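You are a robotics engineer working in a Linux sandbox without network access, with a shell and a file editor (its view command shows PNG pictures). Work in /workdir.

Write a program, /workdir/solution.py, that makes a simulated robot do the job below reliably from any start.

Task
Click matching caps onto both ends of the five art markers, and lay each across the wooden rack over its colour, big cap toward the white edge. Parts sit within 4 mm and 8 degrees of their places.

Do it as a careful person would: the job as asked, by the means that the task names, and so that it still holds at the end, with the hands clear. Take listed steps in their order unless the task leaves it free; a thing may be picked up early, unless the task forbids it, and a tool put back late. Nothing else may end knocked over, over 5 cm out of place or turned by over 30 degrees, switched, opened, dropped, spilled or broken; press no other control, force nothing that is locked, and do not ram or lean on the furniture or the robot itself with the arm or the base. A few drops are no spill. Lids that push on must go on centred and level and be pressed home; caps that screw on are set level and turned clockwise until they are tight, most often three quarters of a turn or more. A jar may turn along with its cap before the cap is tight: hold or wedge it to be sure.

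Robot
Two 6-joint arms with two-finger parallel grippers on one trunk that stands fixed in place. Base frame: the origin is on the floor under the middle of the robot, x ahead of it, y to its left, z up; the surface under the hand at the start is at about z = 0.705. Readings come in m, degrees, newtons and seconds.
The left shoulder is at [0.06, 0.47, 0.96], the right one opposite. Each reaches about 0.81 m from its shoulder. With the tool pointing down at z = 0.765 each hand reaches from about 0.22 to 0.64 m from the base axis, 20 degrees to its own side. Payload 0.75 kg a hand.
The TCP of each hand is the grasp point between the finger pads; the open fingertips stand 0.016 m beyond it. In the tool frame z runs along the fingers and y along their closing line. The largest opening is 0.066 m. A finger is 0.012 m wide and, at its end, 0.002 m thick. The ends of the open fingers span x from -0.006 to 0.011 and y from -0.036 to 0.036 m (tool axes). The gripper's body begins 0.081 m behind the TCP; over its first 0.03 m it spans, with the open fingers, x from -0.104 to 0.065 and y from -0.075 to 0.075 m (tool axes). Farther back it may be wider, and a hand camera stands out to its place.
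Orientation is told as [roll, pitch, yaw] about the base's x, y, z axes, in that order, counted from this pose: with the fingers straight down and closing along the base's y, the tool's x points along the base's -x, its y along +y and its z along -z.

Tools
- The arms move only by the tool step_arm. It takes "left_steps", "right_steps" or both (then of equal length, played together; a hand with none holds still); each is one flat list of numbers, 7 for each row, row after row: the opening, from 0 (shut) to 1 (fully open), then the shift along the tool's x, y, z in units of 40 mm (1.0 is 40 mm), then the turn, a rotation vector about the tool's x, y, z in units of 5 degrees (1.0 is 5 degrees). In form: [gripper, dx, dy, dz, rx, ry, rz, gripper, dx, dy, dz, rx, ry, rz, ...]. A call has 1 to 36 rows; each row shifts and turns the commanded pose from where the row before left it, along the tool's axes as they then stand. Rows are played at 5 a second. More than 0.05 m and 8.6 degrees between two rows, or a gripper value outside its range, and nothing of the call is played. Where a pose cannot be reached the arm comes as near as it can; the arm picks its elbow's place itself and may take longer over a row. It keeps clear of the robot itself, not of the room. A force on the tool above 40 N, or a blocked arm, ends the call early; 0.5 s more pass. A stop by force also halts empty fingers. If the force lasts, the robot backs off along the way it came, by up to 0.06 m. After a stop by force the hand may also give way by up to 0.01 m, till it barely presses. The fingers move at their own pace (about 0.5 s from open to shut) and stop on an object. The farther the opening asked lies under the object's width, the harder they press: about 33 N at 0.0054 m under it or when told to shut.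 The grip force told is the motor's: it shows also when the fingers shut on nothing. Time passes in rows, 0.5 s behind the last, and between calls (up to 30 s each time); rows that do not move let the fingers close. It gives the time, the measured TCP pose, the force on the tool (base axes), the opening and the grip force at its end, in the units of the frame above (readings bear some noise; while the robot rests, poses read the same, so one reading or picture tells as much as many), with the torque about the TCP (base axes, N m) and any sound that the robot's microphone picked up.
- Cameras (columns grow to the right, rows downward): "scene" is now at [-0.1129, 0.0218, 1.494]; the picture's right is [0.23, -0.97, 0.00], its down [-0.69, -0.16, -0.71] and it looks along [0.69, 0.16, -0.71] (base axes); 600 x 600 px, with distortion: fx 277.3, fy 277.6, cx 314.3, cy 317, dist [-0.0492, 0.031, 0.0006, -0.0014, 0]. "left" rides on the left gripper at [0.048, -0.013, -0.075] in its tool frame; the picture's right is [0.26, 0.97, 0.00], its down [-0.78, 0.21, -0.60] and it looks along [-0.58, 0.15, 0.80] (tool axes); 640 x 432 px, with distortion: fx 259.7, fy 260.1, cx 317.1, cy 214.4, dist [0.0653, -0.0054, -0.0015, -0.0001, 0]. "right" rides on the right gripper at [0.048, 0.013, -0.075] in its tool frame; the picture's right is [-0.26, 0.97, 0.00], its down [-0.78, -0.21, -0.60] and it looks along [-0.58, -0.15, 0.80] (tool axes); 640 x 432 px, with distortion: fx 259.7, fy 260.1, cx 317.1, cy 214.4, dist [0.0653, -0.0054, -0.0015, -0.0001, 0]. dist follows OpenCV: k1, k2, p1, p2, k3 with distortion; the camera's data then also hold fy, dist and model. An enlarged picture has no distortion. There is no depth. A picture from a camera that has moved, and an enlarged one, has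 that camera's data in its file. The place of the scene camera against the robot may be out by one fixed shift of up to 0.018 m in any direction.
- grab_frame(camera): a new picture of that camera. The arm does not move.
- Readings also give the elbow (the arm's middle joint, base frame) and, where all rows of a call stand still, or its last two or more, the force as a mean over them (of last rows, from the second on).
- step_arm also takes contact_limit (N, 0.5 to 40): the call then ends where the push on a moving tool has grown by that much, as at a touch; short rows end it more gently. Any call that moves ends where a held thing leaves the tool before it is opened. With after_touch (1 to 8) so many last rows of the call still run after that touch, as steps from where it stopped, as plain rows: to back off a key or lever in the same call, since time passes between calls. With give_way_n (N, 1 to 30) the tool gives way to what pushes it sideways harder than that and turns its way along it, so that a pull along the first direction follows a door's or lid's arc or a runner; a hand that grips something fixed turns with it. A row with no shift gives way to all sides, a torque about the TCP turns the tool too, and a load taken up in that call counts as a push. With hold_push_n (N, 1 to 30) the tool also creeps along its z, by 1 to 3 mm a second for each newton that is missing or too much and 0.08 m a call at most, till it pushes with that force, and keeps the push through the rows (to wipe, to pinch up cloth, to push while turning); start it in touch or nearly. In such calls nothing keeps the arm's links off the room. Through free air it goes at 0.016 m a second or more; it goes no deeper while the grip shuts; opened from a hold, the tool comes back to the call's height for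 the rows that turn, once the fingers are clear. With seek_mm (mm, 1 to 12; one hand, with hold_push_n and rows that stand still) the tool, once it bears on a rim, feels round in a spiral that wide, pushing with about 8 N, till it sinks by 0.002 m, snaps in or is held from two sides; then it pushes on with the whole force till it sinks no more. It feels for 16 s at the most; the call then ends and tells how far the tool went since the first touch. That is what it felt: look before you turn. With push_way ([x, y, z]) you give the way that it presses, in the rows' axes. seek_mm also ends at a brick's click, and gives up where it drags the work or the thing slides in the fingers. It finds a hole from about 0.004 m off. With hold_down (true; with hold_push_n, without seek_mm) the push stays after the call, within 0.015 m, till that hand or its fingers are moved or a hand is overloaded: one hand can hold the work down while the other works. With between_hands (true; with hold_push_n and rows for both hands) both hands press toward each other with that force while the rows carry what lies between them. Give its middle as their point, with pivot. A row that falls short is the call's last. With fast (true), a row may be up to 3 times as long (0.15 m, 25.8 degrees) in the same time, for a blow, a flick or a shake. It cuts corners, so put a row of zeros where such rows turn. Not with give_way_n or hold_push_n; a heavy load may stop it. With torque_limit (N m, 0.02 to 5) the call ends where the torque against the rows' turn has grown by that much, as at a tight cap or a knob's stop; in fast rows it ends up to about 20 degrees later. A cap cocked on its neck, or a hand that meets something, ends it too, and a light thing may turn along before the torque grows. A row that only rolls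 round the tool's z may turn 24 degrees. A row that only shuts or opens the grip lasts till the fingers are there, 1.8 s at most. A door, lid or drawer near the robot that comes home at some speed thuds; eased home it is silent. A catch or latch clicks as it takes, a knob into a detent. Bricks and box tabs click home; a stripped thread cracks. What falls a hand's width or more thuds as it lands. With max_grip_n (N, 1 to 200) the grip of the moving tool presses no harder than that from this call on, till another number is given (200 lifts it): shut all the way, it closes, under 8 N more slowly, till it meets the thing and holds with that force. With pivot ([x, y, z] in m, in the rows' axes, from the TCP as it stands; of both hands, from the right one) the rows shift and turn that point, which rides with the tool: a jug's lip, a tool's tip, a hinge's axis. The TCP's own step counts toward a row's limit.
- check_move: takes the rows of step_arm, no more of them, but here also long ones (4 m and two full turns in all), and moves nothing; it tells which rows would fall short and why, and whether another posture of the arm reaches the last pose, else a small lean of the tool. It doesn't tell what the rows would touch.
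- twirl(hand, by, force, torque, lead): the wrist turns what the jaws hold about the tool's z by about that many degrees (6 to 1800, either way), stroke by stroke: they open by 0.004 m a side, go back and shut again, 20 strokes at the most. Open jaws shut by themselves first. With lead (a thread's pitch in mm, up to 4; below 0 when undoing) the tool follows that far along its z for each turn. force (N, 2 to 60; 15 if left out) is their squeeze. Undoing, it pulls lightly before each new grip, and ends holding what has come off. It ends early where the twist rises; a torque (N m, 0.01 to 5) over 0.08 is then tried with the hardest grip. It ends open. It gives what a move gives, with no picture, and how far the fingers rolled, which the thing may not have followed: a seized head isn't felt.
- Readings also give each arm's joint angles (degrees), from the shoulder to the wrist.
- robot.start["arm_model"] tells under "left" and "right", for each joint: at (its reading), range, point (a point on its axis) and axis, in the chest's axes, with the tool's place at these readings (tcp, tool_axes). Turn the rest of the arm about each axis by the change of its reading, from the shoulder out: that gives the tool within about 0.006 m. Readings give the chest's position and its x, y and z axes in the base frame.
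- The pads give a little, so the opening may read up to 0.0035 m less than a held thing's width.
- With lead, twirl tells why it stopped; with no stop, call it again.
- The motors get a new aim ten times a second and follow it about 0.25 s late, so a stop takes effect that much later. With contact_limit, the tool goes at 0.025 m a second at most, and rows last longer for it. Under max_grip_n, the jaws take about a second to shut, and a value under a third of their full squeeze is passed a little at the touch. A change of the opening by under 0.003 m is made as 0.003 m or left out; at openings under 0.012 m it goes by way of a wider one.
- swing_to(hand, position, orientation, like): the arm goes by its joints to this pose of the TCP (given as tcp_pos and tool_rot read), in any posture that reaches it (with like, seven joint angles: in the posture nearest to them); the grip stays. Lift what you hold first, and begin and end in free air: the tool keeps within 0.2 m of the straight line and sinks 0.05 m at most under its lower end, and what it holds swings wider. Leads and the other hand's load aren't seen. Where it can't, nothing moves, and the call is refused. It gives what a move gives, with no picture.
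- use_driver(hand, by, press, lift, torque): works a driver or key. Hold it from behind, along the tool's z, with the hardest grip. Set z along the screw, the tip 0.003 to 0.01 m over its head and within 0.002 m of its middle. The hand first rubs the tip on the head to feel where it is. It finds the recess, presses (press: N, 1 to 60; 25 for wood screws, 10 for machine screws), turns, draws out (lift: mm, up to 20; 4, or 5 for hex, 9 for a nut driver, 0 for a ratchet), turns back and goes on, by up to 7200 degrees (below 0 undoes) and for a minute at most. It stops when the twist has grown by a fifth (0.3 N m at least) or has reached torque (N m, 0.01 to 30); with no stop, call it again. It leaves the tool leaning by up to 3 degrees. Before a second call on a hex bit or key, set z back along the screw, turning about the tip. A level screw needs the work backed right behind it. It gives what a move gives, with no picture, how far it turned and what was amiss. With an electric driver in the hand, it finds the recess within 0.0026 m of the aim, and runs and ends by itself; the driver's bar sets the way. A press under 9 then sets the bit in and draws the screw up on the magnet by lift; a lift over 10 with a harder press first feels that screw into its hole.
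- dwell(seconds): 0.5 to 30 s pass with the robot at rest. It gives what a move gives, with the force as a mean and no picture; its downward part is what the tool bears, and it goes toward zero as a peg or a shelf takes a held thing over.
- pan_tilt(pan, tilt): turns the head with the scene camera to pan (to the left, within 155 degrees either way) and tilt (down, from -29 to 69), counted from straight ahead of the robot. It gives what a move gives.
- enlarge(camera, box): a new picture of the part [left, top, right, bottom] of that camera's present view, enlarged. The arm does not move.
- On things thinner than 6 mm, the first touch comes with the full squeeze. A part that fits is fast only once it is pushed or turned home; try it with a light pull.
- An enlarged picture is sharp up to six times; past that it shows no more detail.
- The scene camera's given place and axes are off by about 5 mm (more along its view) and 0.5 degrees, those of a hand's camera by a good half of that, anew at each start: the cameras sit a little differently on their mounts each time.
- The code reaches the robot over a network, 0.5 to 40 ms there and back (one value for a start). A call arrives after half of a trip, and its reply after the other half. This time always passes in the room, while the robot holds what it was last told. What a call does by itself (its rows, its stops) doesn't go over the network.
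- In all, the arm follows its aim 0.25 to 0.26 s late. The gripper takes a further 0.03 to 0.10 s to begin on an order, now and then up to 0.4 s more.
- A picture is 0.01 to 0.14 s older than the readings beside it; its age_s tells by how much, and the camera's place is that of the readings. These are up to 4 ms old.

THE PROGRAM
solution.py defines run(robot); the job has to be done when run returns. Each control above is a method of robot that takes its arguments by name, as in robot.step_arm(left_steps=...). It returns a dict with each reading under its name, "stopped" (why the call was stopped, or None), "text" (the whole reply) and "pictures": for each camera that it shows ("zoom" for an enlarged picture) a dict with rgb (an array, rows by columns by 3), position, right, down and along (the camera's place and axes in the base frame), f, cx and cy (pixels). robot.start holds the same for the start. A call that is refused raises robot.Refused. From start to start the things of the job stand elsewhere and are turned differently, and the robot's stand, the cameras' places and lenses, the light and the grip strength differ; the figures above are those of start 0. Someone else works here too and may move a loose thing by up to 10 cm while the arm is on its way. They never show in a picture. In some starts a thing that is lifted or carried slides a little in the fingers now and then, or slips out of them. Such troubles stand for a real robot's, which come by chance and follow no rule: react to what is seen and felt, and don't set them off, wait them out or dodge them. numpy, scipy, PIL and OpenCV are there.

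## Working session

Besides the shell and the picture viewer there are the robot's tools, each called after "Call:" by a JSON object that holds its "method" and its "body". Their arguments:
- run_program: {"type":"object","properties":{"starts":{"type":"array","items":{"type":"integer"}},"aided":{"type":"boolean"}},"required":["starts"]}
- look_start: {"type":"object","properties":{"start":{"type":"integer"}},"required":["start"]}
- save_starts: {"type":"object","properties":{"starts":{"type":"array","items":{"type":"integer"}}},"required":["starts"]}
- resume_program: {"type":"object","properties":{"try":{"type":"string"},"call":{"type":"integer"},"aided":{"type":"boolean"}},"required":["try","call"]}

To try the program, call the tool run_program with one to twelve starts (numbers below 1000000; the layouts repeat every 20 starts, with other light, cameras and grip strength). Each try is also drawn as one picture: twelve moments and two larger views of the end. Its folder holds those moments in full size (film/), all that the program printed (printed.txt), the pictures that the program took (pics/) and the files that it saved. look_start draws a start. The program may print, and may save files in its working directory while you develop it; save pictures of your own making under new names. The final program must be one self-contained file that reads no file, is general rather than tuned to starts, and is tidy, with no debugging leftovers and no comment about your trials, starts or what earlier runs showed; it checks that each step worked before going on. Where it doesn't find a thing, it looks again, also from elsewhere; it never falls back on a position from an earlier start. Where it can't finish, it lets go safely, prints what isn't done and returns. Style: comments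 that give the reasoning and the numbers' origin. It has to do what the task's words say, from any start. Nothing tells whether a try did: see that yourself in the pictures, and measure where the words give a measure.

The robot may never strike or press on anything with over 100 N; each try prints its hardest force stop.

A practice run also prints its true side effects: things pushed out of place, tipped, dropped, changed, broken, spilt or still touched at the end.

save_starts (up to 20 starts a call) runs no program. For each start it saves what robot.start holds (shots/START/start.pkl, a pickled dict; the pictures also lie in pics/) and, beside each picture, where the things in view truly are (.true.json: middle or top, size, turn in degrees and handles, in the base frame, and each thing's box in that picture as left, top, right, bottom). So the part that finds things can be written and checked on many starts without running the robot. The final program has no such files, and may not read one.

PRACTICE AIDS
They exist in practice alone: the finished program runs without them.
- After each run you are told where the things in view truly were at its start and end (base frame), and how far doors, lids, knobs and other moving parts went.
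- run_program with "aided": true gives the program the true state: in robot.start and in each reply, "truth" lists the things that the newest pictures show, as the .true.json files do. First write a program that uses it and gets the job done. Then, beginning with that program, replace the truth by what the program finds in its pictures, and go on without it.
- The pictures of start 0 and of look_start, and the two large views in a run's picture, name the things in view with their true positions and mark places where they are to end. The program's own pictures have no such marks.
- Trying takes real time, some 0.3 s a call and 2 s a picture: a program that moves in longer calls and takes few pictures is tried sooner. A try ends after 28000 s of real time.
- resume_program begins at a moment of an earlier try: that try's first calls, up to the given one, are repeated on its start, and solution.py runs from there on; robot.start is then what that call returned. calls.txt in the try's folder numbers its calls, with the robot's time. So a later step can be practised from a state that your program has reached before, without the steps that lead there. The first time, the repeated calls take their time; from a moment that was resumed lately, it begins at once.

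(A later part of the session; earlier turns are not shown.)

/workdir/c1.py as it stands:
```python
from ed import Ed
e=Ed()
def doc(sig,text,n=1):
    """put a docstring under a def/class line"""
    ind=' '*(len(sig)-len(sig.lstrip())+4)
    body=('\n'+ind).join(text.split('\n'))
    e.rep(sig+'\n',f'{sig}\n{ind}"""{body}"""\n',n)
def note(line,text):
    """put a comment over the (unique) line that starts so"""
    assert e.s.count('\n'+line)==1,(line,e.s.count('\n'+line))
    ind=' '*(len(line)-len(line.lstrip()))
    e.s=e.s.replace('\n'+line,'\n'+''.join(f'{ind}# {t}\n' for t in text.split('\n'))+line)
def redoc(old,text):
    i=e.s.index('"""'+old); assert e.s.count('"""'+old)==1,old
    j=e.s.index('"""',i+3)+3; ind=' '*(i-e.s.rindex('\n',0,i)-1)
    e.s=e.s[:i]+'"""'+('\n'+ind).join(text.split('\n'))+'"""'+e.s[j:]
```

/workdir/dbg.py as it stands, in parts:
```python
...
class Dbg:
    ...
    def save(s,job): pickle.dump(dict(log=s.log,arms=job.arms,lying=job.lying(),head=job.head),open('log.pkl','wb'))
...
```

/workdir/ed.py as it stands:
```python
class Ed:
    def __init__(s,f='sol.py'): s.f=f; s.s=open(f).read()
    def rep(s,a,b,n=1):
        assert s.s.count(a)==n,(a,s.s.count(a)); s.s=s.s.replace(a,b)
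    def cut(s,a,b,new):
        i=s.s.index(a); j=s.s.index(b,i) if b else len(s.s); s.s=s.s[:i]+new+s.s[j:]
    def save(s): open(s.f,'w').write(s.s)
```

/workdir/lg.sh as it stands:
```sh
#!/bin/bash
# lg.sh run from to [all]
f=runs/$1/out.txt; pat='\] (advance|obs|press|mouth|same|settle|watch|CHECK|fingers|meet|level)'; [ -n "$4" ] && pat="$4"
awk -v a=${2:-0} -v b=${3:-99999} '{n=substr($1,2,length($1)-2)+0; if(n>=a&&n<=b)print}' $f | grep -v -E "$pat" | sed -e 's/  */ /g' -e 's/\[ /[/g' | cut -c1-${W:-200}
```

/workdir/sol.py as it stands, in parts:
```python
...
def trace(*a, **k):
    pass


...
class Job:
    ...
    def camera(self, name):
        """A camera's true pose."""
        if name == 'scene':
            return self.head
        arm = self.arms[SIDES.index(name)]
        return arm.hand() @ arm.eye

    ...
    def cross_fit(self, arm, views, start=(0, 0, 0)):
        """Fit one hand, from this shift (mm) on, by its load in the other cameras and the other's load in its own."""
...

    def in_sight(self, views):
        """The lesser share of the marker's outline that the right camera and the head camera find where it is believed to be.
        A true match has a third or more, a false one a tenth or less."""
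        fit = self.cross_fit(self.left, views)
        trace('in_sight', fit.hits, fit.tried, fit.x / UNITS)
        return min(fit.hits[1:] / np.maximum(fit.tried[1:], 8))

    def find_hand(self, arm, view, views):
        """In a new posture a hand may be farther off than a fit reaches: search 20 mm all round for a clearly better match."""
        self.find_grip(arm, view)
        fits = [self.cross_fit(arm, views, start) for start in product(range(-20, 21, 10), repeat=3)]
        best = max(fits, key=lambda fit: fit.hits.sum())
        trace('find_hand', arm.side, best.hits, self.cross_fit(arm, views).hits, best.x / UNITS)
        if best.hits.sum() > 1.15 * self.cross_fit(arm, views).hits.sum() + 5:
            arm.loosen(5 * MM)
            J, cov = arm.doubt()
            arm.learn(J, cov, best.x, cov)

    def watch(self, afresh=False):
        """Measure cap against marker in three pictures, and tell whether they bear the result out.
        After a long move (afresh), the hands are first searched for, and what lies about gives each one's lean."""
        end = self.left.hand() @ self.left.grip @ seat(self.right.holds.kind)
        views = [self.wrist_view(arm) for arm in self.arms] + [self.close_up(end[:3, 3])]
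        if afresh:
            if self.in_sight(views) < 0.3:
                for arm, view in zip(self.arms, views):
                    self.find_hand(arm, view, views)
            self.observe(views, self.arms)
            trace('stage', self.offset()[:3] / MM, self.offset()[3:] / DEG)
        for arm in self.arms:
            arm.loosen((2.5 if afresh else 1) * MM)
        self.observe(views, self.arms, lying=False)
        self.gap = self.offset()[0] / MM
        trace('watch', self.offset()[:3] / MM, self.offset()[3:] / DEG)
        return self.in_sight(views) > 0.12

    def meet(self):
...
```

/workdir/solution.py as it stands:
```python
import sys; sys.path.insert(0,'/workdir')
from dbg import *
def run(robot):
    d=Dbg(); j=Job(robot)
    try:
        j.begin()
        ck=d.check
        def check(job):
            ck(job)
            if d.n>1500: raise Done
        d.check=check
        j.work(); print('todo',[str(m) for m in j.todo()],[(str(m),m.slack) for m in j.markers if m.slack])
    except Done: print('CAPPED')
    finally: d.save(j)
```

```bash
cd /workdir && cat > e18.py <<'EOF'
from c1 import *
i=e.s.index('    def in_sight(self'); j=e.s.index('    def find_hand(self'); e.s=e.s[:i]+e.s[j:]
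e.rep("if best.hits.sum() > 1.15 * self.cross_fit(arm, views).hits.sum() + 5:","if best.hits.sum() > 1.3 * self.cross_fit(arm, views).hits.sum() + 10:")
e.rep('''            if self.in_sight(views) < 0.3:
''','''            # A true match mostly finds over a third of the marker's outline, in the right camera and in the head camera.
            fit = self.cross_fit(self.left, views)
            if (fit.hits <= 0.3 * fit.tried)[1:].any():
''')
e.rep('''        return self.in_sight(views) > 0.12
''','''        # Stray edges give a handful of hits; a true match gives about a hundred for the marker, and dozens for the cap.
        hits = [self.cross_fit(arm, views).hits.sum() for arm in self.arms]
        trace('in_sight', hits)
        return hits[0] > 30 and hits[1] > 10
''')
e.save()
EOF
python3 e18.py && python3 r105.py 2>&1 | grep -E 'find_hand|in_sight|watch' | cut -c1-150; cat stub_fault.py
```

```text
[68] find_hand left [  0  17 128] [0 0 4] [-4.13 14.84  5.25  0.06  0.38 -0.12]
[68] find_hand right [ 0 16 35] [ 0 15 35] [-0.15  0.37  1.24 -0.22  0.32 -0.74]
[68] watch [50.05 16.61  3.97] [ 0.56 -1.3 ]
[68] in_sight [np.int64(141), np.int64(50)]
[73] watch [36.6  13.88 10.77] [-1.92  2.16]
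[73] in_sight [np.int64(148), np.int64(70)]
[82] watch [22.01  8.92 15.65] [-0.69  1.41]
[82] in_sight [np.int64(163), np.int64(95)]
[103] watch [34.02 11.22 15.2 ] [-1.09  2.47]
[103] in_sight [np.int64(132), np.int64(72)]
import sys; sys.path.insert(0,'/workdir')
from dbg import *
def run(robot):
    d=Dbg(); j=Job(robot); rng=np.random.default_rng(int(abs(robot.start['left_tcp_pos'][0])*1e4)+SEED)
    travel,fetch,hover=Job.travel,Job.fetch,Job.hover
    def displace(self,t):
        for _ in range(200):
            a=rng.uniform(0,6.28); r=rng.choice([.008,.015,.03,.06,.1]); P=shift(r*np.cos(a),r*np.sin(a))@t.pose@turn(z=rng.uniform(-25,25)*DEG)
            pts=apply(P,t.axis(15))
            if min(o.distance(pts) for o in self.lying() if o is not t)>(.05 if t is self.rack else .016):
                d.p('FAULT moved',t,round(r*1000),between(t.pose,P)/UNITS); t.pose=P; return
    def fetch2(self,arm,thing,*a):
        if rng.random()<P_MOVE: displace(self,thing)
        return fetch(self,arm,thing,*a)
    shelve=Job.shelve
    def shelve2(self,arm):
        if not self.rack.has and rng.random()<P_RACK: displace(self,self.rack)
        return shelve(self,arm)
    def travel2(self,hands):
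        travel(self,hands)
        for arm in hands:
            if arm.holds and arm.holds is not self.other(arm).holds:
                u=rng.random()
                if u<P_DROP:
                    d.p('FAULT drop',arm.holds,apply(arm.hand()@arm.grip,np.zeros(3)))
                    for g in (.33,0): self.call('step_arm',**{arm.side+'_steps':[g,0,0,0,0,0,0]*3})
                elif u<P_DROP+P_SLIDE:
                    v=[rng.choice([-1,1])*rng.uniform(2,7)*MM,0,rng.uniform(-1,1)*MM,rng.uniform(-10,10)*DEG,0]
                    d.p('FAULT slide',arm.holds,np.array(v)/[MM,MM,MM,DEG,DEG]); arm.grip=nudged(arm.grip,v)
    Job.travel,Job.fetch,Job.shelve=travel2,fetch2,shelve2
    try:
        j.begin()
        ck=d.check
        def check(job):
            ck(job)
            if d.n>1700: raise Done
        d.check=check
        j.work(); print('todo',[str(m) for m in j.todo()],[(str(m),m.slack) for m in j.markers if m.slack])
    except Done: print('CAPPED')
    finally: d.save(j)
SEED,P_MOVE,P_RACK,P_DROP,P_SLIDE=0,.2,.5,.06,.15
```

```bash
cd /workdir && sed -e 's/if not self.rack.has and rng.random()<P_RACK: displace(self,self.rack)/if not self.rack.has and P_RACK: P_RACK.pop(); displace(self,self.rack)/' -e 's/^SEED,P_MOVE.*/SEED,P_MOVE,P_RACK,P_DROP,P_SLIDE=3,.15,[1,1],.04,.2/' stub_fault.py > solution.py && cp sol.py old/sol_e18.py
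```

```text
(no output)
```

Call:
{"method": "run_program", "body": {"starts": [306,309,317], "aided": true}}

```text
start 306: the program ran to its end; ended at 2343 s after 1446 calls; force stops 0; side effects: none; picture: runs/038_start306/film.png
truly, at the start (base frame, m): wooden marker rack middle [0.504, 0.038, 0.726], turned 96.0 degrees; red art marker middle [0.422, 0.295, 0.721], turned 90.0 degrees; yellow art marker middle [0.331, 0.29, 0.721], turned 100.0 degrees; green art marker middle [0.27, 0.275, 0.721], turned 91.0 degrees; blue art marker middle [0.479, 0.28, 0.721], turned 97.0 degrees; purple art marker middle [0.377, 0.27, 0.721], turned 95.0 degrees; big red art marker cap middle [0.37, -0.083, 0.722], turned 99.0 degrees; small red art marker cap middle [0.31, -0.191, 0.721], turned 105.0 degrees; big yellow art marker cap middle [0.264, -0.088, 0.722], turned 88.0 degrees; small yellow art marker cap middle [0.468, -0.195, 0.721], turned 82.0 degrees; big green art marker cap middle [0.472, -0.088, 0.722], turned 102.0 degrees; small green art marker cap middle [0.367, -0.2, 0.721], turned 86.0 degrees; big blue art marker cap middle [0.322, -0.103, 0.722], turned 109.0 degrees; small blue art marker cap middle [0.413, -0.185, 0.721], turned 100.0 degrees; big purple art marker cap middle [0.415, -0.098, 0.722], turned 84.0 degrees; small purple art marker cap middle [0.266, -0.197, 0.721], turned 90.0 degrees
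truly, at the end (base frame, m): wooden marker rack middle [0.512, 0.047, 0.726], turned 93.0 degrees; red art marker middle [0.448, 0.05, 0.738], turned 3.0 degrees; yellow art marker middle [0.48, 0.051, 0.738], turned 3.0 degrees; green art marker middle [0.512, 0.054, 0.738], turned 3.0 degrees; blue art marker middle [0.388, 0.221, 0.721], turned 178.0 degrees; purple art marker middle [0.576, 0.057, 0.738], turned 3.0 degrees; big red art marker cap middle [0.445, 0.098, 0.738], turned -177.0 degrees; small red art marker cap middle [0.451, -0.024, 0.738], turned 3.0 degrees; big yellow art marker cap middle [0.477, 0.099, 0.738], turned -177.0 degrees; small yellow art marker cap middle [0.483, -0.024, 0.738], turned 3.0 degrees; big green art marker cap middle [0.509, 0.102, 0.738], turned -177.0 degrees; small green art marker cap middle [0.515, -0.021, 0.738], turned 3.0 degrees; big blue art marker cap middle [0.449, -0.011, 0.722], turned 93.0 degrees; small blue art marker cap middle [0.414, -0.185, 0.721], turned 3.0 degrees; big purple art marker cap middle [0.573, 0.105, 0.738], turned -177.0 degrees; small purple art marker cap middle [0.579, -0.018, 0.738], turned 3.0 degrees
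the rack is not where it was: looking again
the rack is not where it was: looking again
the purple marker is not where it was: looking again
the big blue cap is not in the hand: looking again
the right hand does not get to its place: looking again
the blue marker is not in the hand: looking again
the big blue cap is not where it was: looking again
the right hand does not get to its place: looking again
the right hand does not get to its place: looking again
the right hand does not get to its place: looking again
the big blue cap is not where it was: looking again
the small green cap is not where it was: looking again
the green marker is not in the hand: looking again
the yellow marker is not where it was: looking again
the left hand does not get to its place: looking again
the small red cap is not in the hand: looking again
the small red cap is not in the hand: looking again
the red marker is not in the hand: looking again
the big blue cap is not where it was: looking again
the big blue cap is not where it was: looking again
the big blue cap is not where it was: looking again
the big blue cap is not where it was: looking again
the big blue cap is not where it was: looking again
todo ['blue marker'] []

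start 309: the program ran to its end; ended at 1710 s after 1054 calls; force stops 0; side effects: none; picture: runs/038_start309/film.png
truly, at the start (base frame, m): wooden marker rack middle [0.527, 0.07, 0.725], turned 78.0 degrees; red art marker middle [0.422, 0.245, 0.721], turned 106.0 degrees; yellow art marker middle [0.331, 0.24, 0.721], turned 115.0 degrees; green art marker middle [0.27, 0.225, 0.721], turned 107.0 degrees; blue art marker middle [0.479, 0.23, 0.721], turned 113.0 degrees; purple art marker middle [0.377, 0.22, 0.721], turned 111.0 degrees; big red art marker cap middle [0.37, -0.133, 0.722], turned 118.0 degrees; small red art marker cap middle [0.31, -0.241, 0.721], turned 107.0 degrees; big yellow art marker cap middle [0.264, -0.138, 0.722], turned 108.0 degrees; small yellow art marker cap middle [0.468, -0.245, 0.721], turned 84.0 degrees; big green art marker cap middle [0.472, -0.138, 0.722], turned 121.0 degrees; small green art marker cap middle [0.367, -0.25, 0.721], turned 88.0 degrees; big blue art marker cap middle [0.322, -0.153, 0.722], turned 126.0 degrees; small blue art marker cap middle [0.413, -0.235, 0.721], turned 102.0 degrees; big purple art marker cap middle [0.415, -0.148, 0.722], turned 104.0 degrees; small purple art marker cap middle [0.266, -0.247, 0.721], turned 92.0 degrees
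truly, at the end (base frame, m): wooden marker rack middle [0.529, 0.071, 0.725], turned 77.0 degrees; red art marker middle [0.47, 0.094, 0.742], turned -179.0 degrees; yellow art marker middle [0.501, 0.084, 0.74], turned -40.0 degrees; green art marker middle [0.532, 0.077, 0.737], turned -17.0 degrees; blue art marker middle [0.563, 0.069, 0.734], turned -17.0 degrees; purple art marker middle [0.594, 0.063, 0.731], turned 169.0 degrees; big red art marker cap middle [0.481, 0.14, 0.741], turned 167.0 degrees; small red art marker cap middle [0.453, 0.021, 0.744], turned -13.0 degrees; big yellow art marker cap middle [0.512, 0.13, 0.739], turned 162.0 degrees; small yellow art marker cap middle [0.484, 0.011, 0.741], turned -13.0 degrees; big green art marker cap middle [0.543, 0.123, 0.736], turned 167.0 degrees; small green art marker cap middle [0.515, 0.004, 0.738], turned -13.0 degrees; big blue art marker cap middle [0.574, 0.116, 0.733], turned 167.0 degrees; small blue art marker cap middle [0.546, -0.004, 0.736], turned -13.0 degrees; big purple art marker cap middle [0.605, 0.11, 0.73], turned 166.0 degrees; small purple art marker cap middle [0.577, -0.01, 0.733], turned -6.0 degrees
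the purple marker is not in the hand: looking again
the small purple cap is not in the hand: looking again
the rack is not where it was: looking again
the small green cap is not where it was: looking again
the yellow marker is not where it was: looking again
the big yellow cap is not in the hand: looking again
the small yellow cap is not where it was: looking again
the red marker is not where it was: looking again
the big red cap is not where it was: looking again
todo [] []

start 317: the program ran to its end; ended at 1457 s after 907 calls; force stops 0; side effects: art blue on the floor; art blue/cap on the floor; picture: runs/038_start317/film.png
truly, at the start (base frame, m): wooden marker rack middle [0.569, -0.089, 0.726], turned -21.0 degrees; red art marker middle [0.523, 0.15, 0.721], turned 101.0 degrees; yellow art marker middle [0.432, 0.145, 0.721], turned 110.0 degrees; green art marker middle [0.371, 0.129, 0.721], turned 102.0 degrees; blue art marker middle [0.58, 0.136, 0.721], turned 108.0 degrees; purple art marker middle [0.478, 0.125, 0.721], turned 106.0 degrees; big red art marker cap middle [0.474, -0.228, 0.722], turned 111.0 degrees; small red art marker cap middle [0.415, -0.336, 0.721], turned 107.0 degrees; big yellow art marker cap middle [0.368, -0.234, 0.722], turned 101.0 degrees; small yellow art marker cap middle [0.573, -0.34, 0.721], turned 84.0 degrees; big green art marker cap middle [0.576, -0.232, 0.722], turned 114.0 degrees; small green art marker cap middle [0.472, -0.345, 0.721], turned 88.0 degrees; big blue art marker cap middle [0.426, -0.248, 0.722], turned 120.0 degrees; small blue art marker cap middle [0.518, -0.33, 0.721], turned 102.0 degrees; big purple art marker cap middle [0.519, -0.243, 0.722], turned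 97.0 degrees; small purple art marker cap middle [0.371, -0.343, 0.721], turned 92.0 degrees
truly, at the end (base frame, m): wooden marker rack middle [0.569, -0.089, 0.726], turned -21.0 degrees; red art marker middle [0.597, -0.031, 0.738], turned 69.0 degrees; yellow art marker middle [0.587, -0.061, 0.738], turned 69.0 degrees; green art marker middle [0.576, -0.091, 0.738], turned 69.0 degrees; purple art marker middle [0.554, -0.151, 0.738], turned 69.0 degrees; big red art marker cap middle [0.642, -0.048, 0.738], turned -111.0 degrees; small red art marker cap middle [0.527, -0.004, 0.738], turned 69.0 degrees; big yellow art marker cap middle [0.632, -0.078, 0.738], turned -111.0 degrees; small yellow art marker cap middle [0.517, -0.035, 0.738], turned 69.0 degrees; big green art marker cap middle [0.621, -0.108, 0.738], turned -110.0 degrees; small green art marker cap middle [0.505, -0.065, 0.738], turned 69.0 degrees; small blue art marker cap middle [0.518, -0.33, 0.721], turned -38.0 degrees; big purple art marker cap middle [0.599, -0.168, 0.738], turned -110.0 degrees; small purple art marker cap middle [0.484, -0.125, 0.738], turned 69.0 degrees
the small purple cap is not in the hand: looking again
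the purple marker cannot be put on the rack with this grasp: looking again
the rack is not where it was: looking again
the blue marker is not in the hand: looking again
the blue marker is nowhere to be seen: looking again
the blue marker is nowhere to be seen: looking again
the blue marker is nowhere to be seen: looking again
the blue marker is nowhere to be seen: looking again
todo ['blue marker'] []
```

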